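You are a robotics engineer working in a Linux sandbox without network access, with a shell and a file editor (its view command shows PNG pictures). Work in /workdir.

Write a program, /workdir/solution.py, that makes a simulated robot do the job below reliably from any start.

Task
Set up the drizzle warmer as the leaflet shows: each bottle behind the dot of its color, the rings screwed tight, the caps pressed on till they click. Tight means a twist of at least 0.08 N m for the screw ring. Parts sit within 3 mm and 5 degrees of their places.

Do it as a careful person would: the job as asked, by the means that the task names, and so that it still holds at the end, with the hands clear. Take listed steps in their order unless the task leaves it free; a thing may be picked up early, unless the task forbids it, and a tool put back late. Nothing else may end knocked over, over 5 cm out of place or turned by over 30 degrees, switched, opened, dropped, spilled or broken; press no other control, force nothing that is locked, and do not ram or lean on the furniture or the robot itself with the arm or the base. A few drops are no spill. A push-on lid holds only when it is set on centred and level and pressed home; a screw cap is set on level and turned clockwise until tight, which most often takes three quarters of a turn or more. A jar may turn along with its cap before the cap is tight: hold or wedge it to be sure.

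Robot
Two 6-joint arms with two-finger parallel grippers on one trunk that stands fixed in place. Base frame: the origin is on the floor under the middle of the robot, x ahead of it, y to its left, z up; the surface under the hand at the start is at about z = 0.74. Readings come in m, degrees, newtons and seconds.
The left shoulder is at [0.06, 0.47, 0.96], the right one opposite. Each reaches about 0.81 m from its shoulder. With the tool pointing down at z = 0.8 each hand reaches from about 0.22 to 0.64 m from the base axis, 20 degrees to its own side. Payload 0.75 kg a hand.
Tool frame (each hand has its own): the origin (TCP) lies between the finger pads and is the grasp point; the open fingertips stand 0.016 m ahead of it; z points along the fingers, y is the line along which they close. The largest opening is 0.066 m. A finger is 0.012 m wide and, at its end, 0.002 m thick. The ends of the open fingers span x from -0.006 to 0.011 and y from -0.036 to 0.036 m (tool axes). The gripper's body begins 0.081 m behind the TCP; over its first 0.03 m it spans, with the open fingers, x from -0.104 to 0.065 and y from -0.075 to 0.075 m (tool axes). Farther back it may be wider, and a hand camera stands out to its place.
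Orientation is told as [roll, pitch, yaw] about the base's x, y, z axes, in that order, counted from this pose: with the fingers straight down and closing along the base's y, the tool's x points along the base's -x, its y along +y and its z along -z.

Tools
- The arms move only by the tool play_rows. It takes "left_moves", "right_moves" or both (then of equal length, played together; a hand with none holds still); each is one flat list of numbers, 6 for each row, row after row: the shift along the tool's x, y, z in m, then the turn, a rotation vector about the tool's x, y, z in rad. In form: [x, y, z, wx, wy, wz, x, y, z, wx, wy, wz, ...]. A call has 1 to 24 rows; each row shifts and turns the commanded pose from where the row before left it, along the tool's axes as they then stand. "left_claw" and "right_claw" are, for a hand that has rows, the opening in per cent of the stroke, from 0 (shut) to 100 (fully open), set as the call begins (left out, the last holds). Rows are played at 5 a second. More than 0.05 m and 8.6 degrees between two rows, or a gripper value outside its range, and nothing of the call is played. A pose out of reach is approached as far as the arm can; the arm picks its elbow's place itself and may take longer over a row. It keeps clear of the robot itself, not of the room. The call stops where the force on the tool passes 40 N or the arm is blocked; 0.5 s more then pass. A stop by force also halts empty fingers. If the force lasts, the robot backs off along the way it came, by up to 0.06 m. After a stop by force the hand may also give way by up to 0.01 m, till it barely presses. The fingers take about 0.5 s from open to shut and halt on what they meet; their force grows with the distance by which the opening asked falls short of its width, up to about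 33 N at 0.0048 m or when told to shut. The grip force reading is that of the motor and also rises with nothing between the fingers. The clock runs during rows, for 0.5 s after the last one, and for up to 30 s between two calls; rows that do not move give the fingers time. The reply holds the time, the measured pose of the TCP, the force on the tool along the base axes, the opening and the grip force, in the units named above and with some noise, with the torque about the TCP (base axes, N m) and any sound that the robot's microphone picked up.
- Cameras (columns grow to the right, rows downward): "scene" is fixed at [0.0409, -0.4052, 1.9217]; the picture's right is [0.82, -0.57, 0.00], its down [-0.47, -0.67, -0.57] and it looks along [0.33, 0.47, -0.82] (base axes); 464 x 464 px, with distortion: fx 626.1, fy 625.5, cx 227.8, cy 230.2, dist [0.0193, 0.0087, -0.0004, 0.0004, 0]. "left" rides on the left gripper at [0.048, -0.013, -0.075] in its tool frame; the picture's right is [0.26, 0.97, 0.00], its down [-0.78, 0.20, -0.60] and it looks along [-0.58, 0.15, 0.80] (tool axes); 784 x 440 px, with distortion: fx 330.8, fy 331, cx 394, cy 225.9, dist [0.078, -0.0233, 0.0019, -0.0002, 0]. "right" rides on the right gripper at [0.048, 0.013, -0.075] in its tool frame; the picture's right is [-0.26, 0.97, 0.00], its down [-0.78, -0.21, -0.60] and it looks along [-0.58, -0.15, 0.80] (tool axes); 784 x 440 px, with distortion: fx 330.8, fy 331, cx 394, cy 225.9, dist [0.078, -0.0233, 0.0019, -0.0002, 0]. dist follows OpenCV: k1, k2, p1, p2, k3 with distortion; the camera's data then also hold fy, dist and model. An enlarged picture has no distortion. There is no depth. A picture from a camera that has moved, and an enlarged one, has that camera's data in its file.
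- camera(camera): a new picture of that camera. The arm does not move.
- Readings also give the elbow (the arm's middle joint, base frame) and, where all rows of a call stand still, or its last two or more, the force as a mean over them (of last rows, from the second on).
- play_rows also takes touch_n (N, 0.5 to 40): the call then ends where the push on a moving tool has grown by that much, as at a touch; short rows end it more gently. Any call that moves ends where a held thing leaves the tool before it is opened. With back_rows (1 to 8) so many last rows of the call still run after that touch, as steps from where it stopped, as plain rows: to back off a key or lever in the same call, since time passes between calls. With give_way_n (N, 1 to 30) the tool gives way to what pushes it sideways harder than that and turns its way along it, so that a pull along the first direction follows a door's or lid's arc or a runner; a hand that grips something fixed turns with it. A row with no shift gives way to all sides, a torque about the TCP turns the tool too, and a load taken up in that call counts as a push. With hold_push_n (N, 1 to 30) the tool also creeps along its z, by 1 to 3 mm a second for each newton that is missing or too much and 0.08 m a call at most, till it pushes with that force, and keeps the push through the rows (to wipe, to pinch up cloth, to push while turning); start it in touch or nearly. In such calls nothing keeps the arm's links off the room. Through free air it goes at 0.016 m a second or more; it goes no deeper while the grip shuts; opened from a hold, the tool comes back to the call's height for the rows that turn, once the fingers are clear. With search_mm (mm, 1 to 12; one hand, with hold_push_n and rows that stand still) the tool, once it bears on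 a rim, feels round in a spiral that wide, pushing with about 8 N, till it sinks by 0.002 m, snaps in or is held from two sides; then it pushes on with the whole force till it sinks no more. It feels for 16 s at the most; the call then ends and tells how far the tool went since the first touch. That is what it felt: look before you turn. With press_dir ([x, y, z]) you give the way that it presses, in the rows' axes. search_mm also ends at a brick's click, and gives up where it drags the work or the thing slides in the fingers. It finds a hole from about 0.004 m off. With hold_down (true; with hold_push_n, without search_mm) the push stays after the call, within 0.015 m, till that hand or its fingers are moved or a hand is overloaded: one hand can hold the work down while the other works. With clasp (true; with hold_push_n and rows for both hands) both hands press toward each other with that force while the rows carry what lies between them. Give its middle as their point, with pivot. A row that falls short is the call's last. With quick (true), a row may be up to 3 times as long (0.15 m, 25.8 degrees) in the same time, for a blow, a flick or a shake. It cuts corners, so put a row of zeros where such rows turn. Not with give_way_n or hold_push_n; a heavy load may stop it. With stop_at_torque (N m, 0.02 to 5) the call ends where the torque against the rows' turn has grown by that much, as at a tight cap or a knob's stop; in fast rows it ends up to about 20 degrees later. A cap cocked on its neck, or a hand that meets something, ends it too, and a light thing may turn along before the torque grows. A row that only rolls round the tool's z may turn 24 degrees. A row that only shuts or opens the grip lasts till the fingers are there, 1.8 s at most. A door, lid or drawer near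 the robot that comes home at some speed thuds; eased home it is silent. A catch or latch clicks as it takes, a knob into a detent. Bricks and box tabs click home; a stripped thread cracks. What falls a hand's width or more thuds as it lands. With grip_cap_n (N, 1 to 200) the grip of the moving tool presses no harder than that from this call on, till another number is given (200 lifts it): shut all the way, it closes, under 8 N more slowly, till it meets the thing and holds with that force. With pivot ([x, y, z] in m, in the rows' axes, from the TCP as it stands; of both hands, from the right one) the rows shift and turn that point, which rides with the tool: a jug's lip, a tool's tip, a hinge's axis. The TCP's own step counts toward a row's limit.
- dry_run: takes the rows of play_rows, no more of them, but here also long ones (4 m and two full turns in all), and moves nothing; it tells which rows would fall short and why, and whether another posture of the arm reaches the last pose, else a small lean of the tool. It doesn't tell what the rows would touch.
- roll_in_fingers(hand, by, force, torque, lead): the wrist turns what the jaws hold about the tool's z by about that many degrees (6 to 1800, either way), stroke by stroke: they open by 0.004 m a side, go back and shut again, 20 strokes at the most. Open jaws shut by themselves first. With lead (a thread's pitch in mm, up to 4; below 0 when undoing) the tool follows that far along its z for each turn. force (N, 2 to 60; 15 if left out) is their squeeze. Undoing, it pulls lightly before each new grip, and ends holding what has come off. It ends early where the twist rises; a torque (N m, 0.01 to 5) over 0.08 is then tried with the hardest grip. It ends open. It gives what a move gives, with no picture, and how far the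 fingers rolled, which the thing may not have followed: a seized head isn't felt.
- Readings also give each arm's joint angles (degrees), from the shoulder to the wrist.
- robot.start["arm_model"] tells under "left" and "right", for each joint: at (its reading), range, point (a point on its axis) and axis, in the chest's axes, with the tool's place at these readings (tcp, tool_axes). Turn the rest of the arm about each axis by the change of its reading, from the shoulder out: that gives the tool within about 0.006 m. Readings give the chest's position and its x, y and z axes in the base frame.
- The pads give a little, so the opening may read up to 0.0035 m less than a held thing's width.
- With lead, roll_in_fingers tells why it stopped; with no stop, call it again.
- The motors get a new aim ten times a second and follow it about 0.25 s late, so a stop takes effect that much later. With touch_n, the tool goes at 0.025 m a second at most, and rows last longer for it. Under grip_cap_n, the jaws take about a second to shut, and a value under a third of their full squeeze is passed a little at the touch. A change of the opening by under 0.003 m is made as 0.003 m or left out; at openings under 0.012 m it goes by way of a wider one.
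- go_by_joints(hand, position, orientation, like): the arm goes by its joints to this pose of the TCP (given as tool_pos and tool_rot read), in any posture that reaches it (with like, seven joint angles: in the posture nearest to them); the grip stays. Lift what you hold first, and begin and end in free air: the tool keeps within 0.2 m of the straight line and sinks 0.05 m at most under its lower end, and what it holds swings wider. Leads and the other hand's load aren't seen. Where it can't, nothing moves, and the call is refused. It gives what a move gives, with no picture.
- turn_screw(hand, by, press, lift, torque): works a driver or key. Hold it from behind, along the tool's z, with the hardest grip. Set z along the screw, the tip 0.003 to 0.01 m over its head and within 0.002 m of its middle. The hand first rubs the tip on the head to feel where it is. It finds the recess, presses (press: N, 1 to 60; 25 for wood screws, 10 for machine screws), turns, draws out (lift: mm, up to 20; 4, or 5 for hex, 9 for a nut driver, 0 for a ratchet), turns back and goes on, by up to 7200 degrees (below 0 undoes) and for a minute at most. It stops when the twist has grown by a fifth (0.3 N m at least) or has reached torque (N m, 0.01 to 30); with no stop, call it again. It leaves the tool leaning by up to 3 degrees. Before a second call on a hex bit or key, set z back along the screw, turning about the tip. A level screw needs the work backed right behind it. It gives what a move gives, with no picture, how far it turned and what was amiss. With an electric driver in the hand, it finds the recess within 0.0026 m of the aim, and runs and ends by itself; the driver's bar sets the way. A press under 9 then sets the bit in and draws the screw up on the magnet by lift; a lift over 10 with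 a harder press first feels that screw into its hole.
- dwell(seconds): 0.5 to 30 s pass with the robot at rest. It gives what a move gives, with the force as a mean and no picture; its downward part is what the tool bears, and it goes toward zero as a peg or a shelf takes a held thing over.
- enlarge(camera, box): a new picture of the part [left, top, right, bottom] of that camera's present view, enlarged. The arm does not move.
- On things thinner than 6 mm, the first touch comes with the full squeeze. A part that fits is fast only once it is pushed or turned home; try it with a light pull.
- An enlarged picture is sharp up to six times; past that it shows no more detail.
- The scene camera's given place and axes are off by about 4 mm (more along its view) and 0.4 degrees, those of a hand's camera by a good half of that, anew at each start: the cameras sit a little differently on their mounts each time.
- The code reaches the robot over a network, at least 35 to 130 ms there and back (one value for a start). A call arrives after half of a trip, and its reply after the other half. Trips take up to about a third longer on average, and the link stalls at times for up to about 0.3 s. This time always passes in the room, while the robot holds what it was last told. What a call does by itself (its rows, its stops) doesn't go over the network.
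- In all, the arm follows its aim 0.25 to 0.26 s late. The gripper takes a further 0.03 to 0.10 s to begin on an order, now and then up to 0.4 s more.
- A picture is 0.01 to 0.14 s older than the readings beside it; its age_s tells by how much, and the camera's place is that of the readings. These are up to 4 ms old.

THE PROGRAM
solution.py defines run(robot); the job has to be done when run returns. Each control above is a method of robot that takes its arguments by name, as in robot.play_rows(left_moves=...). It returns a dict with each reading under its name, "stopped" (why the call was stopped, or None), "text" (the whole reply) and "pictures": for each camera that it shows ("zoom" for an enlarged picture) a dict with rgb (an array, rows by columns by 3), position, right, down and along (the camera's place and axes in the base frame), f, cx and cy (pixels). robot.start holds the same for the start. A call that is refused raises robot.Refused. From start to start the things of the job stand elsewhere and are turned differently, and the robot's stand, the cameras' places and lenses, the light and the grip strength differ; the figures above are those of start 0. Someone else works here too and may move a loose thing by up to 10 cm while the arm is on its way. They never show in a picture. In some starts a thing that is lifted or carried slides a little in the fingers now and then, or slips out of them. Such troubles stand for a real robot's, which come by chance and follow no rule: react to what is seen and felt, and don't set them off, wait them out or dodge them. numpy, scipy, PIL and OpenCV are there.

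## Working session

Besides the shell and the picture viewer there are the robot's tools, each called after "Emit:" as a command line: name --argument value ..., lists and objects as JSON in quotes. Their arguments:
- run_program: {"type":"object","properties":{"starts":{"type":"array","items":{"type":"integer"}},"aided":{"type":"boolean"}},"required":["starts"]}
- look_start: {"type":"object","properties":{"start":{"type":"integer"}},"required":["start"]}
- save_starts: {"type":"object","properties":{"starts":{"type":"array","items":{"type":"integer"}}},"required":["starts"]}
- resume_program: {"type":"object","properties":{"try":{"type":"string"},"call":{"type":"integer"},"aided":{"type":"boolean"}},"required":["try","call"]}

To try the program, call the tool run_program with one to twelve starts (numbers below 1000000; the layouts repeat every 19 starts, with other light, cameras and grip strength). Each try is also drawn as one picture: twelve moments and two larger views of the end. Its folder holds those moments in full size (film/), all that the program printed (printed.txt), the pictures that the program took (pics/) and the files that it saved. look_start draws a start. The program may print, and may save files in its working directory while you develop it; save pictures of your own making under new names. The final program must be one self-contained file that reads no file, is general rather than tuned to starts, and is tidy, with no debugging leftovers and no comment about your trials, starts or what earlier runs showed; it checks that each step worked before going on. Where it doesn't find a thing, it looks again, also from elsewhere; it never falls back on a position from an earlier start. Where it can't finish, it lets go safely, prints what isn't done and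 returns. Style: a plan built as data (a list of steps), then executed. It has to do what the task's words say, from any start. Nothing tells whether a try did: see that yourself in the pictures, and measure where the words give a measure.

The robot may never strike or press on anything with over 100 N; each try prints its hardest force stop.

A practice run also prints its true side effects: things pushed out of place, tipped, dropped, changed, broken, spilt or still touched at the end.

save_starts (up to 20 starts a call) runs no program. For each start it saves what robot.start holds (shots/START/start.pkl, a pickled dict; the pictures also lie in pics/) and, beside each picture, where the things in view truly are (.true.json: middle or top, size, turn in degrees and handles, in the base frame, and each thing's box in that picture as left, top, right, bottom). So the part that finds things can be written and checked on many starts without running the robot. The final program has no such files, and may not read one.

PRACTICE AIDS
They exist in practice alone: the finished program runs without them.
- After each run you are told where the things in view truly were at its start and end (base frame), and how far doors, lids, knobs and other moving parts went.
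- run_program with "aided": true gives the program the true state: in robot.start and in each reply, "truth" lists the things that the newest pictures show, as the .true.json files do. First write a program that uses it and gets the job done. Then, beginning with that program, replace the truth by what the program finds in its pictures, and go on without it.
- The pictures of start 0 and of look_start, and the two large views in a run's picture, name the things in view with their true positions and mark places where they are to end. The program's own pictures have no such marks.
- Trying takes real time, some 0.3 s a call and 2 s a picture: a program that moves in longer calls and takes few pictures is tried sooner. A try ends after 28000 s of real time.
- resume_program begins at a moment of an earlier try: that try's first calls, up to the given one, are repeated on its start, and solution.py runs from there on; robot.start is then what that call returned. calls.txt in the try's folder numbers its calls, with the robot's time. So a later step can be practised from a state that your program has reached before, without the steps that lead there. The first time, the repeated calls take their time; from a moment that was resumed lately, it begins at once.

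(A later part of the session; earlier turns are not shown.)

```bash
cd /workdir && wc -l src/*.py && cat src/00_head.py src/70_job.py
```

```text
    28 src/00_head.py
    84 src/10_geom.py
    75 src/20_kin.py
   106 src/25_view.py
   258 src/26_shape.py
   162 src/27_parts.py
   299 src/30_arm.py
   162 src/40_calib.py
   109 src/45_map.py
   240 src/46_find.py
    91 src/50_terrain.py
    90 src/55_route.py
   339 src/60_world.py
   162 src/65_handling.py
   513 src/70_job.py
    56 src/90_run.py
  2774 total
"""Sets up the drizzle warmer as its leaflet shows.

The arms first calibrate themselves from their own pictures. The plan (see PLAN) is then
worked off step by step; every step looks, acts and checks its result.
Lengths are in metres and angles in radians unless a name or a docstring says otherwise.
"""
import collections
import contextlib
import copy
import functools
import itertools

import cv2
import numpy as np
from scipy import ndimage, sparse
from scipy.spatial import ConvexHull
from scipy.spatial.transform import Rotation

MM = 0.001
DEG = np.pi / 180
X, Y, Z = np.eye(3)
TABLE = 0.74


class Setback(Exception):
    """An attempt did not work out; the step may be tried again."""


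# ---------------------------------------------------------------------------------------------
# The steps of the job
# ---------------------------------------------------------------------------------------------

SEATS = {"cover": [(0, COVER_SEAT)], "bottle": [(x, BOTTLE_SEAT) for x in SLOT_X],
         "cap": [(x, BOTTLE_SEAT + CAP_SEAT) for x in SLOT_X], "ring": [(x, BOTTLE_SEAT + RING_SEAT) for x in SLOT_X]}
LINER_TOP, NECK_TOP, NOZZLE_TOP = LINER_SEAT + 46 * MM, BOTTLE.height, NOZZLE_SEAT + NOZZLE.height
PROBE_MOUTH = flat(PROBE_HOLE[0] * MM, PROBE_HOLE[1] * MM, WARMER_TOP)
NECK, SPOUT = Shape(*BOTTLE.lofts[1:]), Shape(*NOZZLE.lofts[1:])
MOUTH = Shape(Loft([(20, 8), (50, 8)], at=PROBE_HOLE), WARMER.lofts[2])
# Where to aim, in mm along and across the hand, when an insertion has missed.
FEELING_ROUND = [(0, 0), (0, 0), (1.2, 0), (-1.2, 0), (0, 1.2)]
PECKS = [[(0, 0), (2.5, 0), (-2.5, 0)], [(0, 2.2), (0, -2.2), (0, 0)], [(5, 0), (-5, 0), (2.5, 2.5)],
         [(-2.5, -2.5), (2.5, -2.5), (-2.5, 2.5)]]
# How far a boxy part is pushed into its first corner (mm, along and across), try by try.
CORNER_PUSHES = [(1.2, 2), (2.2, 2.5), (1.2, 2), (0.4, 3), (3, 2)]
BOTTLE_PUSHES = [(1.5, 1.5), (1.5, 1.5), (2.5, 2.5), (0.7, 0.7)]
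RING_GRIP, SNUG, TIGHT = 17, 0.066, 0.11
SWING_STEP, SLOW_STEP, BOTTLE_PLAY = np.array([5, 3, 7]) * DEG
LOOSE_TURNING, FULL_TURNING, MOST_TURNING = np.array([850, 1150, 2000]) * DEG


def raised(pose, height):
    return pose @ frame(Z * height)


def hover(world, arm, pose):
    """Holds the part above a pose, so that the camera sees past it to what lies there."""
    tool = arm.load.tool_for(pose)
    step = -tool[:3, :3] @ [18 * MM, 0, 30 * MM]
    world.travel(arm, shifted(tool, np.r_[step[:2], max(step[2], 28 * MM)]))


def tip_in(arm, rim, half, tilts, way, push, deep, end):
    """Brings a boxy part into (way 1) or over (way -1) a rim: one corner first, then the rest.

    `rim` is the part's pose with its foot level with the rim; the other arguments are in mm and degrees.
    """
    load, sides = arm.load, np.sign((arm.shoulder - rim[:3, 3]) @ rim[:3, :2])
    corner = np.r_[sides * half, 0] * MM
    pitch, roll = rim[:3, 1] * sides[0] * tilts[0] * DEG, -rim[:3, 0] * sides[1] * tilts[1] * DEG

    def tool(spin, toward_corner, height):
        step = np.r_[sides * way * toward_corner, height] * MM
        return load.tool_for(shifted(swung(rim, apply(rim, corner), spin), rim[:3, :3] @ step))

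    top = tool(pitch + roll, -3, 16)
    arm.settle(tool(pitch + roll, -3, 3), top, apply(load.hold, corner), MM)
    arm.drop(tool(pitch + roll, -3, -deep), top)
    arm.through([tool(spin, np.array(push), -deep) for spin in (pitch + roll, roll, np.zeros(3))])
    arm.through([tool(np.zeros(3), 0, -end)], 4 * MM)


def set_on(arm, pose, deep, aim):
    """Lowers a round part onto a pose, off it by `aim`, and `deep` beyond it."""
    forward = -unit(arm.here[:3, 0] * [1, 1, 0])
    goal = shifted(arm.load.tool_for(pose), np.dot(aim, [forward, np.cross(Z, forward)]) * MM)
    top = shifted(goal, Z * 14 * MM)
    arm.settle(shifted(goal, Z * 3 * MM), top, arm.load.hold[:3, 3])
    arm.drop(shifted(goal, -Z * deep), top)


def press_home(arm, goal):
    """Presses straight down, harder and harder; returns whether a click was heard."""
    for _ in range(13):
        miss = difference(goal, arm.here)
        free = arm.play([nudged(arm.aim, np.r_[0.7 * miss[:2], -3 * MM, 0.5 * miss[3:]])])
        clicked = any("heard" in line and ("snap" in line or "click" in line) for line in arm.reply["text"].splitlines())
        if clicked or not free or miss[2] > 4 * MM:
            break
    return clicked


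def sunk(turned):
    """How far a ring has gone down its thread after being turned that far."""
    return np.minimum(turned / FULL_TURNING, 1) * (RING_START - RING_SEAT)


def short_of(arm, seat):
    """How far the held part is above its seat."""
    return arm.load.thing.pose[2, 3] - seat[2, 3]


def seated(arm, seat, slack=2.5 * MM):
    """Whether the held part has come down to its seat without giving way between the fingers."""
    if short_of(arm, seat) < slack:
        with contextlib.suppress(Setback):
            check_hold(arm)
    thing = arm.load.thing
    return short_of(arm, seat) < slack and lean_of(thing.pose) < min((slack + MM) / thing.kind.shape.radius, 6 * DEG)


def check_seat(thing, fit):
    """Counts a part as loose again unless the fit shows it upright on its seat."""
    shape = thing.kind.shape
    rise = apply(fit.pose - thing.pose, shape.surface[:, [0]] * X)[:, 2]
    thing.lost = fit.support < SEEN * thing.kind.sure
    if thing.lost or abs(rise).max() > (4 if shape.long else 3) * MM or lean_of(fit.pose) > 5 * DEG:
        thing.pose, thing.placed, thing.lost = fit.pose, False, thing.lost or shape.long
        raise Setback(f"the {thing.kind.name} does not sit as it should")


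class Job:
    def __init__(self, robot):
        self.world = World(robot)
        self.stacks = [{} for _ in SLOT_X]
        self.turned = [0.0 for _ in SLOT_X]

    def one(self, name):
        thing = self.world.all(name)[0]
        if thing.lost:
            self.world.find_again(thing)
        return thing

    def loose(self, name):
        return [thing for thing in self.world.all(name) if not thing.placed]

    def solids(self, but=()):
        """What may hide some of the warmer and its contents."""
        held = [arm.load.thing for arm in self.world.arms if arm.load]
        return [thing.solid for thing in self.world.things
                if (thing.placed and thing.kind.name != "liner" or thing in held) and thing not in but]

    def finish(self, arm, seat, slot=None):
        """Lets go of a part that has reached its seat."""
        thing = arm.load.thing
        let_go(arm)
        thing.pose, thing.placed = seat, True
        if slot is not None:
            self.stacks[slot][thing.kind.name] = thing
        return thing

    # -- looking

    def survey(self):
        world = self.world
        views = world.photograph()
        world.take_stock(views)
        for kind in KINDS.values():
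            world.things += [Thing(kind, flat(0.4, 0.2, TABLE), 0) for _ in range(kind.count - len(world.all(kind.name)))]
        world.things = [thing for thing in world.things if len(thing.kind.holds) or thing.kind.name == "warmer"
                        or thing.support > thing.kind.sure]
        for thing in sorted(world.things, key=lambda thing: -thing.support):
            if thing.support < thing.kind.sure or thing.kind.name == "cap" and lean_of(thing.pose) > 45 * DEG:
                world.find_again(thing)
        world.match_colours(views)

    def sight(self, thing, view):
        """Fits the warmer or its cover to a view; returns whether it is where it was."""
        fit = Fit(thing.kind.shape, thing.pose, [view], on_table(thing, 1.5), self.solids([thing]))
        if fit.support > 0.8 * thing.kind.sure:
            self.world.relocate(thing, fit.pose)
        return fit.support > 0.8 * thing.kind.sure

    def sight_from_beside(self, arm, name, pose, offset):
        """Holds the part beside the pose that it is to come to, and looks at it and at what it goes onto."""
        world, thing = self.world, self.one(name)
        hiders = self.solids([thing, arm.load.thing])
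        for goal in world.stand_offs(arm, pose, offset, thing, hiders)[:5:2]:
            world.travel(arm, goal)
            view = arm.look()
            check_hold(arm, view if arm.load.thing.kind.shape.long else None)
            if self.sight(thing, view):
                return thing.pose
        self.one("warmer").lost = True
        raise Setback(f"the {name} is not where it was")

    def sight_top(self, slot, view):
        """Finds the top of a bottle, or of the nozzle on it, and returns the bottle's pose."""
        stack = self.stacks[slot]
        own = stack.get("nozzle", stack["bottle"])
        shape = SPOUT if "ring" in stack else NOZZLE if "nozzle" in stack else NECK
        fit = Fit(shape, own.pose, [view], freedoms((1.5, 1.5, 0.2)), self.solids([own, stack["bottle"]]))
        if fit.support < SEEN * own.kind.sure:
            self.one("warmer").lost = True
            raise Setback(f"the top of bottle {slot + 1} is not where it was")
        step = (fit.pose - own.pose)[:3, 3] * [1, 1, 0]
        for thing in stack.values():
            thing.pose = shifted(thing.pose, step)
        return stack["bottle"].pose

    def aim_at_top(self, arm, slot, level):
        """Looks at the held part and the bottle's top in one picture; returns the bottle's pose."""
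        over = raised(self.stacks[slot]["bottle"].pose, level)
        hover(self.world, arm, over)
        view = arm.look(np.vstack([arm.load.thing.points, over[:3, 3] - Z * 15 * MM]), 16 * MM)
        check_hold(arm, view)
        return self.sight_top(slot, view)

    def look_over(self, slot):
        """Looks at a bottle from three sides; returns the fit of every part of its stack, and its yaw."""
        world, stack = self.world, self.stacks[slot]
        bottle, solids = stack["bottle"], self.solids(stack.values()) + [self.one("warmer").solid]
        views = world.examine(apply(bottle.pose, Z * (RING_SEAT + 8 * MM)), 0.04, 3, world.arms[:1])
        fits = {}
        for name, thing in stack.items():
            freedom = freedoms((1.5, 1.5, 1), (0.5, 0.5, 4)) if thing is bottle else freedoms((1.5, 1.5, 3), (2, 2, 0))
            others = solids + [other.solid for other in stack.values() if other is not thing]
            fits[name] = Fit(thing.kind.shape, thing.pose, views, freedom, others)
            if thing is bottle:
                singles = [Fit(BOTTLE, fits[name].pose, [view], freedoms((0.6, 0.6, 0.6), (0, 0, 3)), others) for view in views]
        yaws = [wrap(yaw_of(fit.pose) - yaw_of(self.one("cover").pose), np.pi / 2) for fit in (fits["bottle"], *singles)]
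        return fits, float(np.median(yaws))

    # -- liner, cover and bottles

    def aim_at_warmer(self, arm, level):
        """Looks at the held part and the warmer from beside it, then brings the part over it."""
        warmer = self.sight_from_beside(arm, "warmer", raised(self.one("warmer").pose, level), np.array([-0.11, 0, 0.08]))
        self.world.travel(arm, shifted(arm.load.tool_for(raised(warmer, level)), Z * 0.035))
        return warmer

    def leave_in_well(self, arm, seat):
        """Lets go of the liner or the cover and looks whether it has stayed level on its seat."""
        thing = self.finish(arm, seat)
        freedom = freedoms((1, 1, 2), (0.5, 1.5, 0.3), seat[:3, :3])
        check_seat(thing, Fit(thing.kind.shape, seat, [arm.look()], freedom))

    def put_liner(self):
        world = self.world
        above_seat = raised(self.one("warmer").pose, LINER_SEAT + 12 * MM)
        arm = bring(world, world.all("liner"), above_seat, 0.04, world.all("warmer"))
        for push in CORNER_PUSHES:
            warmer = self.aim_at_warmer(arm, WARMER_TOP)
            rim, seat = raised(warmer, WARMER_TOP), raised(warmer, LINER_SEAT)
            tip_in(arm, rim, (115, 25), (2.5, 10), 1, push, 5, 12)
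            tips = apply(arm.load.tool_for(seat), [FINGERTIP + side * Y * STROKE / 2 for side in (1, -1)])
            early = max(TABLE + WARMER_TOP + 2 * MM - tips[:, 2].min(), 0)
            if short_of(arm, rim) < -4 * MM:
                arm.lower(arm.load.tool_for(raised(seat, early or -2 * MM)), arm.load.hold[:3, 3], 6 * MM, 8 * MM)
            if seated(arm, seat, early + 2.5 * MM):
                self.leave_in_well(arm, seat)
                return
            arm.lift(0.05)
        raise Setback("the liner does not go into the well")

    def put_cover(self):
        world = self.world
        arm = bring(world, world.all("cover"), raised(self.one("warmer").pose, COVER_SEAT), 0.03, world.all("liner"))
        for push in CORNER_PUSHES:
            warmer = self.aim_at_warmer(arm, LINER_TOP)
            seat = raised(warmer, COVER_SEAT)
            tip_in(arm, raised(warmer, LINER_TOP), (116, 26), (2, 9), -1, push, 5, 7)
            arm.lower(arm.load.tool_for(raised(seat, -4 * MM)), arm.load.hold[:3, 3], 6 * MM, 8 * MM)
            if seated(arm, seat, 2 * MM):
                self.leave_in_well(arm, seat)
                return
            arm.lift(0.03)
        raise Setback("the cover does not go onto the liner")

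    def bottle_seat(self, slot):
        return self.one("cover").pose @ flat(SLOT_X[slot] * MM, 0, BOTTLE_SEAT - COVER_SEAT)

    def clear_parts(self, *coming):
        """Brings forward the small parts that could not be reached once the `coming` ones are in place."""
        world, warmer = self.world, self.one("warmer").pose
        later = [Thing(KINDS[name], warmer @ flat(x * MM, 0, level)) for name in coming for x, level in SEATS[name]]
        for name in ("nozzle", "ring", "cap", "thermometer"):
            for thing in self.loose(name):
                if thing.lost:
                    world.find_again(thing)
                move = world.clearing_move(thing, later)
                if move and np.isfinite(move.cost):
                    take(world, move)
                    set_down(world, move.arm)

    def put_bottle(self, slot):
        world = self.world
        self.one("warmer")
        bottles = [bottle for bottle in world.all("bottle") if bottle.slot == slot]
        arm = bring(world, bottles, self.bottle_seat(slot), 0.06)
        depth = COVER_SEAT + COVER.height - BOTTLE_SEAT
        for push in BOTTLE_PUSHES:
            self.sight_from_beside(arm, "cover", raised(self.bottle_seat(slot), depth), Z * 0.03)
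            seat = self.bottle_seat(slot)
            world.travel(arm, arm.load.tool_for(raised(seat, depth + 0.028)))
            tip_in(arm, raised(seat, depth), (18, 18), (7, 7), 1, push, 4, 12)
            if short_of(arm, seat) < depth - 7 * MM:
                arm.lower(arm.load.tool_for(raised(seat, 4 * MM)), arm.load.hold[:3, 3], 14 * MM, 10 * MM)
            arm.lower(arm.load.tool_for(raised(seat, -2 * MM)), arm.load.hold[:3, 3], 6 * MM, 6 * MM)
            if short_of(arm, seat) < 2.5 * MM:
                self.finish(arm, seat, slot)
                return
            arm.lift(0.03)
        raise Setback(f"bottle {slot + 1} does not go into its hole")

    # -- nozzles, rings and caps

    def bring_to_bottle(self, name, slot, level):
        """Takes up a loose part for a bottle; one that sits badly on that bottle comes first."""
        self.one("warmer")
        stack = self.stacks[slot]
        parts = [stack.pop(name)] if name in stack else self.loose(name)
        return bring(self.world, parts, raised(stack["bottle"].pose, level), 0.045, list(stack.values()))

    def put_nozzle(self, slot):
        arm = self.bring_to_bottle("nozzle", slot, NOZZLE_SEAT)
        for aim in FEELING_ROUND:
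            bottle = self.aim_at_top(arm, slot, NECK_TOP)
            seat = raised(bottle, NOZZLE_SEAT)
            set_on(arm, raised(bottle, NECK_TOP), 7 * MM, aim)
            if short_of(arm, seat) < 4 * MM:
                arm.slide(-Z * 4 * MM)
            if seated(arm, seat):
                check_seat(self.finish(arm, seat, slot), self.look_over(slot)[0]["nozzle"])
                return
            arm.lift(0.02)
        raise Setback(f"no nozzle goes onto bottle {slot + 1}")

    def put_ring(self, slot):
        stack, back = self.stacks[slot], BOTTLE_PLAY
        if "ring" not in stack:
            self.lay_ring(slot)
        for _ in range(3):
            self.screw_ring(slot, back)
            fits, yaw = self.look_over(slot)
            if fits["ring"].pose[2, 3] > stack["ring"].pose[2, 3] + 2.2 * MM:
                raise Setback(f"the ring of bottle {slot + 1} has stuck on its way down")
            if abs(yaw) < 3.5 * DEG:
                return
            back = np.clip(back - 0.8 * yaw, 0.4 * BOTTLE_PLAY, 1.6 * BOTTLE_PLAY)
        print(f"Bottle {slot + 1} may not stand quite square in its hole.")

    def lay_ring(self, slot):
        arm = self.bring_to_bottle("ring", slot, RING_START)
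        for aim in FEELING_ROUND:
            bottle = self.aim_at_top(arm, slot, NOZZLE_TOP)
            seat = raised(bottle, RING_START)
            set_on(arm, raised(bottle, NOZZLE_TOP), 28 * MM, aim)
            arm.lower(arm.load.tool_for(raised(seat, -2 * MM)), arm.load.hold[:3, 3], 4 * MM, 3 * MM)
            if short_of(arm, seat) < 2.5 * MM:
                self.finish(arm, seat, slot)
                return
            arm.lift(0.045)
        raise Setback(f"no ring goes onto bottle {slot + 1}")

    def swing(self, slot):
        """Tool poses round a bottle's ring, in clockwise order, at the least pitch that leaves room to turn."""
        arm, stack = self.world.arms[0], self.stacks[slot]
        centre = apply(stack["bottle"].pose, Z * (RING_START + RING.height / 2))
        terrain = self.world.terrain(list(stack.values()))
        yaws = heading(centre - arm.shoulder) - np.arange(-30, 31) * SWING_STEP
        options = []
        for pitch in np.arange(0, 46, PITCH_STEP) * DEG:
            poses = np.array([hand_pose(centre, yaw, pitch) for yaw in yaws])
            poses = poses @ frame(-(FINGERTIP - 4 * MM * Z) if pitch else -(FINGERTIP - 5 * MM * Z) * Z)
            runs, _ = ndimage.label(pose_costs(arm, poses, opening_for(2 * RING.radius), terrain, Z * 0.02) < 6 + 3 * pitch)
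            if runs.any():
                longest = poses[runs == np.bincount(runs[runs > 0]).argmax()]
                options.append((min(len(longest), 24) - pitch / DEG / 3, longest))
        if not options:
            raise Setback(f"the hand cannot turn round bottle {slot + 1}")
        return max(options, key=lambda option: option[0])[1]

    def reach_ring(self, slot):
        """Brings the open fingers down round a ring; returns the swing that begins there."""
        arm, stack = self.world.arms[0], self.stacks[slot]
        arm.grip(opening_for(2 * RING.radius))
        self.one("warmer")
        poses = self.swing(slot)
        self.world.travel(arm, shifted(poses[0], Z * 0.07))
        before = stack["bottle"].pose
        step = (self.sight_top(slot, arm.look(stack["nozzle"].points, 14 * MM)) - before)[:3, 3]
        first = shifted(poses[0], step - Z * sunk(self.turned[slot]))
        arm.settle(first, shifted(first, Z * 0.02), FINGERTIP, 0.8 * MM)
        arm.rest()
        return [shifted(pose, step) for pose in poses]

    def turn_through(self, poses, step=ROW_SPIN, **options):
        """Turns the hand round a ring; returns False if the turn was cut short."""
        arm = self.world.arms[0]
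        if poses[0][2, 2] < -0.999:
            arm.spin(sum(wrap(yaw_of(a) - yaw_of(b)) for a, b in zip([arm.here, *poses], poses)), step, **options)
        else:
            arm.follow([arm.readings_for(pose) for pose in poses], **options)
        return not arm.reply["stopped"]

    def turn_by(self, slot, angle, **options):
        """Turns the hand slowly about a bottle's axis."""
        arm, axis = self.world.arms[0], self.stacks[slot]["bottle"].middle
        shares = np.linspace(0, 1, int(abs(angle) / SLOW_STEP) + 2)[1:]
        return self.turn_through([swung(arm.here, axis, Z * angle * share) for share in shares], SLOW_STEP, **options)

    def hold_ring(self, slot):
        arm = self.world.arms[0]
        arm.grip(0, RING_GRIP * np.clip(1 + (self.turned[slot] - FULL_TURNING) / (2 * np.pi), 1, 2), rows=6)
        if abs(arm.opening - 2 * RING.radius) > 4 * MM:
            raise Setback(f"the fingers did not close on the ring of bottle {slot + 1}")

    def release_ring(self):
        self.world.arms[0].grip(opening_for(2 * RING.radius), rows=2)

    def stroke(self, slot, poses, idle, proving):
        """Turns the held ring through some poses; returns False as soon as it resists."""
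        arm = self.world.arms[0]
        for first in range(0, len(poses), 14):
            late = self.turned[slot] + first * SWING_STEP > LOOSE_TURNING
            free = self.turn_through(poses[first:first + 14], SLOW_STEP if late or proving else 15 * DEG,
                                     stop_at_torque=SNUG if late and not proving else TIGHT)
            if not free or arm.twist > idle + TIGHT:
                arm.rest()
                return False
        return True

    def screw_ring(self, slot, back):
        """Turns a ring until it resists two strokes running; the bottle, dragged along, is then turned back."""
        arm, stack = self.world.arms[0], self.stacks[slot]
        poses = self.reach_ring(slot)
        self.turn_by(slot, -SWING_STEP)
        idle, resisted, most = arm.twist, False, self.turned[slot] + MOST_TURNING
        while self.turned[slot] < most:
            depths = sunk(self.turned[slot] + np.arange(len(poses)) * SWING_STEP)
            path = [shifted(pose, -Z * depth) for pose, depth in zip(poses, depths)]
            for tolerance in (0.8 * MM, 1.5 * MM):
                if norm(arm.miss(path[1], FINGERTIP)) > tolerance:
                    arm.slide(0.7 * arm.miss(path[1], FINGERTIP))
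            self.hold_ring(slot)
            if not resisted:
                arm.slide(-Z * (depths[-1] - depths[0]), [1])
            free = self.stroke(slot, path[2:10] if resisted else path[2:], idle, resisted)
            reached = int(np.argmin([abs(wrap(yaw_of(pose) - yaw_of(arm.here))) for pose in poses]))
            self.release_ring()
            if resisted and not free:
                self.hold_ring(slot)
                self.turn_by(slot, back)
                self.release_ring()
                arm.lift(0.065)
                stack["ring"].pose = raised(stack["bottle"].pose, RING_SEAT)
                return
            self.turn_through([shifted(pose, -Z * depths[reached]) for pose in poses[max(reached, 2):0:-1]])
            self.turned[slot] += max((reached - 1) * SWING_STEP, 20 * DEG)
            resisted = not free
        raise Setback(f"the ring of bottle {slot + 1} does not come tight")

    def put_cap(self, slot):
        """The click tells that a cap is on. Without one it is pushed from above, and its height is measured."""
        stack = self.stacks[slot]
        if "cap" not in stack and self.lay_cap(slot):
            return
        cap = stack["cap"]
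        for pushed in (False, True):
            fit = self.look_over(slot)[0]["cap"]
            if fit.support < SEEN * cap.kind.sure:
                del stack["cap"]
                check_seat(cap, fit)
            if pushed and fit.pose[2, 3] < cap.pose[2, 3] + 1.2 * MM or self.push_cap(slot, fit.pose):
                return
        raise Setback(f"the cap of bottle {slot + 1} does not click")

    def lay_cap(self, slot):
        """Sets a cap on a nozzle and presses it down; returns whether it has clicked."""
        arm = self.bring_to_bottle("cap", slot, CAP_SEAT)
        for aim in FEELING_ROUND:
            bottle = self.aim_at_top(arm, slot, NOZZLE_TOP)
            seat = raised(bottle, CAP_SEAT)
            set_on(arm, raised(bottle, NOZZLE_TOP), 5 * MM, aim)
            if short_of(arm, raised(bottle, NOZZLE_TOP)) < -2 * MM:
                clicked = press_home(arm, arm.load.tool_for(seat))
                self.finish(arm, seat, slot)
                return clicked
            arm.lift(0.02)
        raise Setback(f"no cap goes onto bottle {slot + 1}")

    def push_cap(self, slot, pose):
        """Pushes on a cap with the shut fingers; returns whether it has clicked."""
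        arm, poses = self.world.arms[0], self.swing(slot)
        goal = poses[len(poses) // 2]
        goal = shifted(goal, apply(pose, Z * CAP.height) - apply(goal, FINGERTIP))
        top = shifted(goal, Z * 15 * MM)
        self.world.travel(arm, shifted(goal, Z * 30 * MM))
        arm.grip(0, rows=3)
        arm.settle(shifted(goal, Z * 5 * MM), top, FINGERTIP, MM)
        arm.drop(goal, top)
        clicked = press_home(arm, goal)
        arm.rest()
        arm.lift(30 * MM)
        return clicked

    # -- thermometer

    def aim_at_hole(self, arm):
        """Looks at the held thermometer and at its hole; returns the pose of the hole's mouth."""
        warmer = self.sight_from_beside(arm, "warmer", self.one("warmer").pose @ PROBE_MOUTH, Z * 0.02)
        view = arm.look((warmer @ PROBE_MOUTH)[:3, 3], 20 * MM)
        fit = Fit(MOUTH, warmer, [view], freedoms((1, 1, 0.2)), self.solids())
        mouth = (fit.pose if fit.support > 0.6 else warmer) @ PROBE_MOUTH
        self.world.travel(arm, arm.load.tool_for(raised(mouth, 0.02)))
        return mouth

    def put_thermometer(self):
        """Where the hand has no room to take it all the way down, the stem slides the last bit by itself."""
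        world, depth, probes = self.world, WARMER_TOP - PROBE_SEAT, self.world.all("thermometer")
        for early in np.array([0, 8, 16]) * MM:
            goal = raised(self.one("warmer").pose @ PROBE_MOUTH, early - depth)
            if Choices(world.arms, probes[0].kind, goal, world.terrain(probes), 0.045 - early).cost.min() < 8:
                break
        arm = bring(world, probes, goal, 0.045 - early)
        for aims in PECKS:
            mouth = self.aim_at_hole(arm)
            seat = raised(mouth, -depth)
            for aim in aims:
                set_on(arm, mouth, 6 * MM, aim)
                if short_of(arm, mouth) < -3.5 * MM:
                    arm.lower(arm.load.tool_for(raised(seat, early or -3 * MM)), arm.load.hold[:3, 3], 6 * MM, 6 * MM)
                    break
                arm.lift(0.012)
            if seated(arm, seat, early + 2.5 * MM):
                probe = self.finish(arm, seat)
                views = world.examine(probe.middle + Z * 0.02, 0.04)
                check_seat(probe, Fit(PROBE, seat, views, freedoms((1, 1, 3), (2, 2, 0)), self.solids([probe])))
                return
            arm.lift(0.02 - short_of(arm, mouth))
        raise Setback("the thermometer does not go into its hole")
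```

```bash
cd /workdir && cat src/60_world.py src/65_handling.py
```

```text
# ---------------------------------------------------------------------------------------------
# The work place: what is where, and moving about in it
# ---------------------------------------------------------------------------------------------

# Tool poses (x, y, z; yaw, tilt, lean in degrees) that show the whole table and exercise all joints.
SURVEY = {
    "left": [(0.26, 0.12, 1.08, -90, -20, 20), (0.30, 0.26, 1.00, -30, -20, 0), (0.26, 0.26, 1.04, 0, -10, -10),
             (0.30, 0.44, 1.00, -10, -10, -20), (0.44, 0.34, 1.04, 10, -20, 0), (0.48, 0.08, 1.08, 70, -10, -20),
             (0.48, 0.32, 1.04, 90, -20, -20), (0.50, 0.46, 1.04, 100, -10, 10), (0.32, 0.54, 1.00, 10, -10, 10),
             (0.56, 0.57, 1.08, -90, -20, 0), (0.60, 0.38, 1.05, -120, -20, 0), (0.56, 0.20, 1.08, -150, -20, 20),
             (0.48, 0.18, 1.08, -150, -20, 0), (0.26, 0.57, 1.00, -90, -10, 0)],
    "right": [(0.54, -0.30, 1.06, 110, 10, 0), (0.48, -0.24, 1.04, 140, -10, 10), (0.48, -0.12, 1.04, 160, -20, 0),
              (0.38, -0.22, 1.08, 100, -10, -10), (0.26, -0.20, 1.00, 80, 0, 0), (0.36, -0.08, 1.00, 40, 0, -15),
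              (0.26, 0.02, 1.00, 0, -10, 10), (0.44, -0.06, 1.08, -50, -20, 20)]}
PARKING = np.array([0.22, 0, 0.1])
CLUTTER_HEIGHT = 48
WALL_GAP = 0.03
LEDGES = (WARMER_TOP, COVER_SEAT + COVER.height)


def colour_at(views, point, radius):
    """Median log colour of a level disc, relative to the table's tint."""
    disc = point + lattice(*[(-0.6, -0.2, 0.2, 0.6)] * 2, [0]) * radius / MM
    colours = [np.median(view.colours_at(disc), axis=0) - view.arm.table_tint for view in best_views(views, point, 4)]
    return np.median(colours, axis=0) if colours else np.zeros(3)


class World:
    def __init__(self, robot):
        self.arms = [Arm(robot, side) for side in SURVEY]
        self.things, self.wall = [], np.inf
        self.clutter, self.table = np.zeros(AREA.shape, np.uint16), np.ones(AREA.shape, bool)

    def all(self, name):
        return [thing for thing in self.things if thing.kind.name == name]

    def under(self, thing):
        """The parts of the bottle on which a thing sits, if it does."""
        return [other for other in self.things if other.placed and not other.kind.shape.long
                and norm((other.middle - thing.middle)[:2]) < 15 * MM]

    def terrain(self, without=(), arm=None, more=()):
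        """What is in the way; for an arm, that includes the other one unless it is parked."""
        heights = self.clutter.copy()
        for other in self.arms:
            if arm not in (None, other) and not other.parked:
                points, pads = arm_points(other, other.here[None], other.opening)
                for point, pad, row, column in zip(points[0], pads + 0.025, *AREA.cells(points[0])):
                    cv2.circle(heights, (int(column), int(row)), int(pad / AREA.cell), 1000, -1)
        held = [other.load.thing for other in self.arms if other.load]
        return Terrain(heights, [thing for thing in (*self.things, *more) if thing not in (*without, *held)], self.wall)

    # -- moving about

    def way(self, arm, goal):
        """Tool poses that lead up, across and down to a goal, no higher than need be."""
        terrain, start = self.terrain(arm=arm), arm.here
        for detour, height in itertools.product((0, 0.12, 0.2), np.arange(min(start[2, 3], goal[2, 3]), 1.15, 0.02)):
            up, over = (shifted(pose, Z * max(height - pose[2, 3], 0)) for pose in (start, goal))
            aside = [shifted(pose, -Y * max(pose[1, 3] + detour - self.wall, 0)) for pose in (up, over)]
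            stops = [arm.within_reach(pose) for pose in (up, *aside, over)]
            postures = np.array([arm.readings_for(pose) for pose in stops])
            sweep = np.vstack([np.linspace(a, b, int(abs(b - a).max() / (4 * DEG)) + (4 if norm(b - a) else 1))
                               for a, b in zip(postures, postures[1:])])
            if terrain.passable(arm, np.array([arm.tool_pose(q, arm.errors) for q in sweep])):
                return stops
        raise Setback(f"the {arm.side} arm finds no free way")

    def travel(self, arm, goal):
        for other in self.arms:
            if other is not arm and not other.load:
                self.park(other)
        self.carry_on(arm, goal)

    def stand_offs(self, arm, pose, offset, sight, hiders):
        """Tool poses that hold the part beside a pose, clear of everything; the best views of `sight` come first."""
        tool, terrain, load, options = shifted(arm.load.tool_for(pose), offset), self.terrain(), arm.load, []
        for step in lattice((-20, 20, 55), (-70, -35, 0, 35, 70), [0]) @ turn(Z * yaw_of(tool)).T:
            goals = (arm.within_reach(shifted(tool, step + Z * more)) for more in np.arange(0, 0.2, 0.015))
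            goal = next((goal for goal in goals if terrain.passable(arm, goal[None])), None)
            if goal is not None:
                seen = Outline(*sight.solid, arm.view_from(goal), [*hiders, (load.thing.kind.shape, goal @ load.hold)])
                worth = (1 / (np.linalg.norm((seen.points - pose[:3, 3])[:, :2], axis=1) + 5 * MM)).sum()
                options.append((8 * norm((goal - tool)[:3, 3]) - np.log(worth + 1), goal))
        return [goal for _, goal in sorted(options, key=lambda option: option[0])]

    def carry_on(self, arm, goal):
        goal = arm.within_reach(goal)
        up, *across = self.way(arm, goal)
        arm.parked = False
        if up[2, 3] > arm.here[2, 3] + 4 * MM:
            arm.move(up)
        for last, stop in zip([up] + across, across):
            if norm(difference(stop, last)) > 1e-6 and not arm.go(arm.readings_for(stop)):
                raise Setback(f"the {arm.side} arm was stopped on its way: {arm.reply['stopped']}")
        if goal[2, 3] < across[-1][2, 3] - 4 * MM:
            arm.move(goal)

    def park(self, arm):
        if not arm.parked:
            if arm.here[2, 3] < 1.0:
                arm.move(arm.within_reach(shifted(arm.here, Z * (1.0 - arm.here[2, 3]))))
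            parking = hand_pose(arm.shoulder + PARKING, 0)
            if arm.here[1, 3] > self.wall - 0.15:
                arm.go(arm.readings_for(arm.within_reach(shifted(arm.here, Y * (self.wall - 0.15 - arm.here[1, 3])))))
            arm.go(arm.readings_for(parking))
            arm.parked = True

    # -- taking stock

    def photograph(self):
        views = []
        for arm in self.arms[::-1]:
            self.park(arm)
        for arm in self.arms:
            arm.grip(STROKE)
            arm.parked = False
            for x, y, z, yaw, tilt, lean in SURVEY[arm.side]:
                arm.jump(arm.joints(frame((x, y, z), turn(Z * yaw * DEG) @ turn(X * lean * DEG) @ turn(-Y * tilt * DEG) @ DOWN)))
                views.append(arm.look())
            self.park(arm)
        return views

    def take_stock(self, views):
        """Calibrates the arms on the views and finds the kit in them."""
        for arm in self.arms:
            arm.finger_sights = []
            arm.sight_fingers([view for view in views if view.arm is arm][:8])
        for gate, slack in ((8 * DEG, 20), (0.5 * DEG, 2)):
            points, sightings = feature_tracks(views, gate)
            adjust_bundle(self.arms, views, points, sightings, slack=slack)
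        for arm in self.arms:
            arm.table_tint = table_tint([view for view in views if view.arm is arm])
        self.things = []
        self.find_kinds(Search(views, AREA), ("warmer", "cover", "liner", "stand", "bottle", "ring"))
        marked = [thing for thing in self.things if len(thing.kind.marks) and thing.support > thing.kind.sure]
        marks, mark_sightings = landmark_tracks(marked, views)
        everything, heights = np.vstack([points, marks]), [TABLE + m[2] for thing in marked for m in thing.kind.marks]
        misses = adjust_bundle(self.arms, views, everything,
                               np.vstack([sightings, mark_sightings + [0, len(points), 0, 0, 0]]), heights, slack=3)
        for thing in self.things:
            thing.pose[2, 3] = TABLE
            thing.pose = Fit(thing.kind.shape, thing.pose, best_views(views, thing.middle, 6), on_table(thing, 3)).pose
        self.find_kinds(self.search_table(views), ("cap", "thermometer", "nozzle"))
        firm = np.bincount(sightings[:, 1].astype(int), misses[:len(sightings)] > 1.5) == 0
        self.map_clutter(views, everything[:len(points)][firm])

    def find_kinds(self, search, names):
        for kind in (KINDS[name] for name in names):
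            self.things += search.find(kind, self.things, kind.count, kind.rests[:2 if kind.name == "cap" else 1])

    def search_table(self, views):
        """A search of the whole table that leaves out bulky things which are no part of the kit."""
        search = Search(views, AREA)
        taken = np.any([AREA.under(thing, 12 * MM) for thing in self.things], axis=0)
        search.rule_out(AREA.grown(AREA.grown((search.bare < 0.3) & ~taken, -28 * MM), 36 * MM))
        return search

    def map_clutter(self, views, points):
        """Finds the table's edges and whatever else stands on it; tall things are taken as slopes."""
        bare, seen = bare_map(views, AREA, self.things)
        clear = AREA.grown(AREA.grown((bare > 0.8) & (seen > 0.1), -15 * MM), 15 * MM)
        rows, columns = (np.nonzero(clear.mean(axis) > 0.12)[0] for axis in (1, 0))
        self.table = np.zeros(AREA.shape, bool)
        self.table[:rows.max(), columns.min():] = True
        self.wall = AREA.floor[rows.max(), 0, 1] + WALL_GAP
        foreign = (bare < 0.3) & (seen > 0.1) & AREA.grown(self.table, -8 * MM)
        blobs, count = ndimage.label(AREA.grown(AREA.grown(foreign, -12 * MM), 14 * MM))
        self.clutter = (ndimage.binary_fill_holes(blobs) * CLUTTER_HEIGHT).astype(np.uint16)
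        high = points[points[:, 2] > TABLE + 0.025]
        for label in range(1, count + 1):
            own = high[blobs[AREA.cells(high)] == label]
            if len(own) > 15 and np.percentile(own[:, 2], 80) > TABLE + CLUTTER_HEIGHT * MM:
                weights = np.ones(len(own))
                for _ in range(8):
                    plane = np.linalg.lstsq(np.c_[own[:, :2], np.ones(len(own))] * weights[:, None], own[:, 2] * weights)[0]
                    weights = 1 / np.hypot(own[:, :2] @ plane[:2] + plane[2] - own[:, 2], 5 * MM)
                cells = AREA.grown(blobs == label, 6 * MM)
                self.clutter[cells] = np.clip((AREA.floor[cells][:, :2] @ plane[:2] + plane[2] - TABLE) / MM + 12, 12, 290)

    def match_colours(self, views):
        """Gives every bottle the slot behind the dot that is most like the dot on its top."""
        bottles, warmer = self.all("bottle"), self.all("warmer")[0]
        dots = np.array([colour_at(views, apply(warmer.pose, np.array([x, DOT_Y, 50]) * MM), DOT_RADIUS * MM) for x in SLOT_X])
        tops = np.array([colour_at(views, apply(bottle.pose, Z * BOTTLE.height), 4 * MM) for bottle in bottles])
        gaps = np.linalg.norm((tops - tops.mean(0))[:, None] - (dots - dots.mean(0)), axis=2)
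        for bottle, slot in zip(bottles, min(itertools.permutations(range(4)), key=lambda p: gaps[range(4), p].sum())):
            bottle.slot = slot

    # -- looking closer

    def examine(self, point, radius, count=3, arms=None):
        """Views of the surroundings of a point, from directions as different as can be reached."""
        best = None
        for arm in arms or [arm for arm in self.arms if not arm.load]:
            terrain = self.terrain(arm=arm if arms else None)
            turns = np.array([hand_pose(np.zeros(3), yaw * DEG, tilt * DEG)
                              for yaw in range(0, 360, 15) for tilt in (-18, -3, 12, 27)] * 3)
            spans = np.repeat([0.14 + radius, 0.2 + radius, 0.28 + radius], len(turns) // 3)
            cameras = turns @ arm.mount
            rays = cameras[:, :3, 2]
            poses = turns.copy()
            poses[:, :3, 3] = point - rays * spans[:, None] - cameras[:, :3, 3]
            costs = strain(arm, poses) + 12 * spans + 4 * np.maximum(0.7 + rays[:, 2], 0)
            fine = np.isfinite(costs)
            if fine.any():
                sight = point - rays[fine, None] * np.linspace(0.045, 0.2, 20)[:, None]
                costs[fine] += np.where(terrain.room(arm, poses[fine], STROKE) > 13 * MM, 0, np.inf)
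                costs[fine] += 4 * (terrain.gaps(sight).min(1) < 5 * MM)
            chosen, total = [], 0.0
            for _ in range(count):
                apart = np.arccos(np.clip((rays @ rays[chosen].T).max(1, initial=0), -1, 1))
                worth = 6 * np.minimum(apart, 1) - costs
                chosen.append(worth.argmax())
                total += worth.max()
            if np.isfinite(total) and (best is None or total > best[0]):
                best = (total, arm, sorted(poses[chosen], key=lambda pose: arm.joints(pose)[5]))
        if best is None:
            raise Setback("no camera can be brought near enough")
        _, arm, poses = best
        views = []
        for pose in poses:
            self.travel(arm, pose)
            if arm.opening < STROKE - 3 * MM:
                arm.grip(STROKE)
            views.append(arm.look(point, radius))
        return views

    def sightings(self, thing, views, grid, count):
        """Where a thing may be, the likeliest first: on the table or, after a fall, on or against the warmer."""
        kind, others, middle = thing.kind, self.others(thing), grid.floor.mean((0, 1))
        found = Search(views, grid).find(kind, others, count)
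        if kind.holds and not (found and found[0].support > kind.sure):
            poses = slanted_poses(kind.shape, views, middle) if kind.shape.long else []
            strays = []
            for stray in (Thing(kind, pose) for pose in [*poses, thing.seat] if pose is not None):
                fit = Fit(kind.shape, stray.pose, views, anyhow(stray, 1.5), solids_round(stray, others))
                strays.append(Thing(kind, fit.pose, fit.support - 0.05))
            if not kind.shape.long:
                search = Search(views, grid)
                search.rule_out(~grid.under(self.all("warmer")[0], kind.shape.radius))
                strays += search.find(kind, [other for other in others if not other.kind.shape.long], 1,
                                      [shifted(rest, Z * ledge) for rest in kind.rests for ledge in LEDGES])
            found += sorted(strays, key=lambda stray: -stray.support)[:1]
        return sorted((guess for guess in found if guess.support > SEEN * kind.sure), key=lambda guess: -guess.support)

    def inspect(self, thing, point):
        """Looks for a thing close round a point; notes its pose and returns True if it is there."""
        shape = thing.kind.shape
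        radius = max(shape.radius, shape.height / 2) + 18 * MM
        for _ in range(3):
            grid = Grid(point - radius, point + radius, AREA.cell if radius > 0.05 else 0.7 * MM)
            found = self.sightings(thing, self.examine(point, radius, 4), grid, 1)
            if not found or found[0].support < SEEN * thing.kind.sure + 0.05:
                break
            point, last = found[0].middle, point
            if norm(point - last) < 0.5 * radius:
                self.relocate(thing, found[0].pose)
                thing.support = 1.0
                return True
        return False

    def others(self, thing):
        return [other for other in self.things if other is not thing and not other.lost
                and not (other.placed and thing.kind.name == "warmer")]

    def relocate(self, thing, pose):
        """Notes a thing's new pose; what is set up in the warmer goes along with it."""
        if thing.kind.name == "warmer":
            for other in self.things:
                if other.placed:
                    other.pose = pose @ inverse(thing.pose) @ other.pose
        thing.pose, thing.lost = pose, False

    def find_again(self, thing):
        """Looks for a thing where it was, then round about, then all over the table."""
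        last, shape = thing.middle, thing.kind.shape
        thing.lost = True
        ground = Terrain(self.clutter, self.others(thing), self.wall).layers[(*AREA.cells(last), 0)] * MM
        last[2] = min(last[2], TABLE + ground + shape.height / 2)
        if self.inspect(thing, last):
            return
        reach = 0.12 + max(shape.radius, shape.height / 2)
        for wide in (False, True):
            if wide:
                guesses = self.search_table(self.photograph()).find(thing.kind, self.others(thing), 3)
            else:
                views = self.examine(np.r_[last[:2], TABLE], 0.13, 5)
                guesses = self.sightings(thing, views, Grid(last - reach, last + reach, AREA.cell), 3)
            if any(guess.support > SEEN * thing.kind.sure and self.inspect(thing, guess.middle) for guess in guesses):
                return
        raise Setback(f"a {thing.kind.name} is nowhere to be seen")

    def free_spots(self, thing, terrain, count):
        """Places to which a thing at the origin may be shifted with room round it; those within easy reach first."""
        outline = Grid((-0.15, -0.15), (0.15, 0.15), AREA.cell).under(thing, 18 * MM).astype(np.float32)
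        free = (self.table & (terrain.layers[..., 0] == 0)).astype(np.float32)
        room = cv2.filter2D(free, -1, outline, borderType=cv2.BORDER_CONSTANT) > outline.sum() - 0.5
        spots = AREA.floor[room][::7]
        middle = np.c_[np.full(len(spots), 0.34), np.clip(spots[:, 1], -0.02, 0.06)]
        chosen = []
        spots = spots[np.argsort(np.linalg.norm((spots[:, :2] - middle) * [1, 0.6], axis=1))]
        while len(spots) and len(chosen) < count:
            chosen.append(spots[0])
            spots = spots[np.linalg.norm(spots - spots[0], axis=1) > 0.06]
        return chosen

    def stations(self, thing):
        """Choices for every place and way in which a thing may be set down in between."""
        kind, terrain = thing.kind, self.terrain([thing])
        standing = [rest for rest in kind.rests if rest[2, 2] > 0.9]
        lying = [rest for rest in kind.rests if abs(rest[2, 2]) < 0.9 and thing.pose[2, 2] < 0.9]
        yaws = np.arange(0, 2 * np.pi, 15 * DEG)
        rests = [flat(0, 0, 0, yaw) @ rest for some, turns in ((standing, yaws[:12 if kind.shape.long else 1]), (lying, yaws[::2]))
                 for rest in some for yaw in turns]
        return [Choices(self.arms, kind, shifted(rest, spot), terrain, 0.04) for rest in rests
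                for spot in self.free_spots(Thing(kind, rest), terrain, 5 if kind.shape.long else 16)]

    def best_move(self, things, seat, rise, bearers=()):
        """The cheapest first move that brings one of some like things toward a seat."""
        kind = things[0].kind
        finish = Choices(self.arms, kind, seat, self.terrain([*things, *bearers]), rise)
        starts = [Choices(self.arms, kind, thing.pose, self.terrain([thing, *self.under(thing)]), 0.05) for thing in things]
        moves = [route(self.arms, thing, start, finish) for thing, start in zip(things, starts)]
        least = 3 * finish.cost.min() + HOP_COST
        if min(move.cost for move in moves) > least:
            easiest = int(np.argmin([start.cost.min() + 3 * lean_of(thing.pose) for thing, start in zip(things, starts)]))
            moves.append(route(self.arms, things[easiest], starts[easiest], finish, self.stations(things[easiest])))
        return min(moves, key=lambda move: move.cost)

    def clearing_move(self, thing, later):
        """The move that brings a thing to the front, if the things `later` would get in the way of it."""
        now = Choices(self.arms, thing.kind, thing.pose, self.terrain([thing]), 0.05)
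        then = Choices(self.arms, thing.kind, thing.pose, self.terrain([thing, *self.all("bottle")], more=later), 0.05)
        if then.cost.min() > now.cost.min() + HOP_COST / 2:
            stations = self.stations(thing)
            return route(self.arms, thing, now, min(stations, key=lambda s: s.cost[0].min()), stations, False)


# ---------------------------------------------------------------------------------------------
# Taking parts up and setting them down
# ---------------------------------------------------------------------------------------------

MOST_HOPS = 6


class Load:
    """A part between an arm's fingers; `hold` is its pose in the tool's frame.

    `refuge` tells where it can be set down: the pose to let go of it in, and the one it then takes.
    """

    def __init__(self, thing, hold, grip, opening, refuge):
        self.thing, self.hold, self.grip, self.refuge = thing, hold, grip, refuge
        self.opening = min(opening, grip.width)

    @property
    def points(self):
        surface = self.thing.kind.shape.surface
        return apply(self.hold, surface[::len(surface) // 150 + 1])

    def tool_for(self, pose):
        return pose @ inverse(self.hold)

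    def follow(self, arm):
        self.thing.pose = arm.here @ self.hold
        if arm.opening < 0.4 * self.opening - 1.2 * MM or "left the tool" in (arm.reply["stopped"] or ""):
            arm.load, self.thing.lost = None, True
            raise Setback(f"the {self.thing.kind.name} slipped out of the fingers")


def clearing_height(thing, tool, way=Z):
    """How far the tool has to draw back for its fingertips to be well clear of a thing."""
    return max(((thing.points - apply(tool, FINGERTIP)) @ way).max() + 10 * MM, 18 * MM)


def take(world, move):
    """Goes to a part, looks whether it is still there, and picks it up."""
    arm, thing, hold, kind = move.arm, move.thing, move.hold, move.thing.kind
    out = way_out(kind, thing.pose)
    rise = clearing_height(thing, thing.pose @ hold.tool, out)
    arm.grip(hold.grip.opening)
    world.travel(arm, shifted(thing.pose @ hold.tool, out * (rise + 18 * MM)))
    views = [arm.look(thing.points, 8 * MM)]
    freedom = on_table(thing, 2.5) if thing.at_rest else anyhow(thing, 1.5)
    fit = Fit(kind.shape, thing.pose, views, freedom, solids_round(thing, world.others(thing)))
    if not thing.shown_by(fit):
        thing.lost = True
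        raise Setback(f"the {kind.name} is not where it was")
    thing.pose = fit.pose
    if righted(thing, views) is not fit.pose:
        thing.lost = True
        raise Setback(f"the {kind.name} seems to lie the other way round")
    grasp = thing.pose @ hold.tool
    top = shifted(grasp, out * rise)
    arm.shunned.append(grasp)
    arm.settle(shifted(top, -out * 6 * MM), shifted(top, out * 8 * MM), FINGERTIP, 1.2 * MM)
    arm.settle(grasp, top, FINGERTIP, 1.8 * MM, afresh=False)
    if arm.miss(grasp, FINGERTIP)[2] < -1.5 * MM:
        arm.lower(grasp, FINGERTIP)
    arrived = norm(arm.miss(grasp, FINGERTIP)) < 3.5 * MM
    if arrived:
        arm.grip(0, rows=4)
    if not -4.5 * MM < arm.opening - hold.grip.width < 2 * MM + SLACK * hold.grip.pinch:
        thing.lost = True
        raise Setback(f"the fingers did not {'close on' if arrived else 'get down beside'} the {kind.name}")
    arm.shunned.pop()
    thing.seat, astray = move.target if move.station is None else None, not thing.at_rest
    offset = arm.miss(grasp, FINGERTIP) @ arm.here[:3, :3] * [1, 0, 1]
    taken = grasp @ inverse(move.final.tool)
    arm.load = Load(thing, shifted(inverse(move.final.tool), offset), hold.grip, arm.opening,
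                    (taken, taken) if move.station is None else (move.target, move.station))
    arm.lift(60 * MM if astray else 20 * MM)
    if astray:
        with contextlib.suppress(Setback):
            check_hold(arm)


def check_hold(arm, view=None):
    """Finds out how the part sits between the fingers; it may have slid."""
    load, shape = arm.load, arm.load.thing.kind.shape
    pose, view = load.thing.pose, view or arm.look(load.thing.points, 6 * MM)
    lever = pose[:3, 3] - apply(arm.here, FINGERTIP - 4 * MM * Z)
    spin = min(0.1 / shape.radius, 3)
    askew, fits = shape.long * abs(load.hold[1, 2]) / DEG, []
    for slide in (1, 4):
        spins = 0.3 * spin + 0.08 * slide * askew, slide * spin, 0.3 * spin
        fits.append(Fit(shape, pose, [view], freedoms((slide, 0.3, slide), spins, arm.here[:3, :3], lever)))
        if fits[0].support > load.thing.kind.sure:
            break
    fit = fits[-1] if fits[-1].support > fits[0].support + 0.05 else fits[0]
    if fit.support < SEEN * load.thing.kind.sure:
        raise Setback(f"the {load.thing.kind.name} cannot be made out between the fingers")
    load.hold, load.thing.pose = inverse(arm.here) @ fit.pose, fit.pose


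def let_go(arm):
    thing, opening = arm.load.thing, arm.load.grip.opening
    arm.rest()
    arm.load = None
    arm.grip(opening, rows=2)
    arm.lift(clearing_height(thing, arm.here) + 18 * MM)


def set_down(world, arm):
    """Puts the held part on the table."""
    load, (target, station) = arm.load, arm.load.refuge
    world.travel(arm, shifted(load.tool_for(target), Z * 25 * MM))
    try:
        check_hold(arm)
    except Setback:
        target = shifted(target, Z * 2 * MM)
    else:
        target = shifted(target, Z * (TABLE - apply(target, load.thing.kind.shape.surface)[:, 2].min()))
    goal = load.tool_for(target)
    top = shifted(goal, Z * 16 * MM)
    arm.settle(shifted(goal, Z * 4 * MM), top, FINGERTIP, 1.5 * MM)
    arm.drop(shifted(goal, -Z * MM), top)
    let_go(arm)
    load.thing.pose = station


def bring(world, things, seat, rise, bearers=()):
    """Gets one of some like parts into a hand that can put it on a seat; returns that arm."""
    for _ in range(MOST_HOPS):
        for thing in things:
            if thing.lost:
                world.find_again(thing)
        move = world.best_move(things, seat, rise, bearers)
        if not np.isfinite(move.cost):
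            move.thing.lost = True
            raise Setback(f"no way is open to bring a {move.thing.kind.name} to its place")
        take(world, move)
        if move.station is None:
            return move.arm
        set_down(world, move.arm)
        things = [move.thing]
    raise Setback(f"the {things[0].kind.name} does not come to lie as it should")


def leave_here(arm):
    """Lowers the held part onto whatever is under it."""
    thing = arm.load.thing
    arm.slide(Z * (TABLE - thing.points[:, 2].min()), touch_n=15)
    let_go(arm)
    thing.lost = True


def free_hands(world, anywhere=False):
    """After a setback: sets down whatever is held and draws both hands back."""
    for arm in world.arms:
        if not arm.load and not arm.parked:
            arm.rest()
            arm.grip(opening_for(arm.opening), rows=2)
            arm.lift(40 * MM)
    for arm in world.arms:
        if arm.load and anywhere:
            leave_here(arm)
        elif arm.load:
            arm.lift(50 * MM)
            set_down(world, arm)
```

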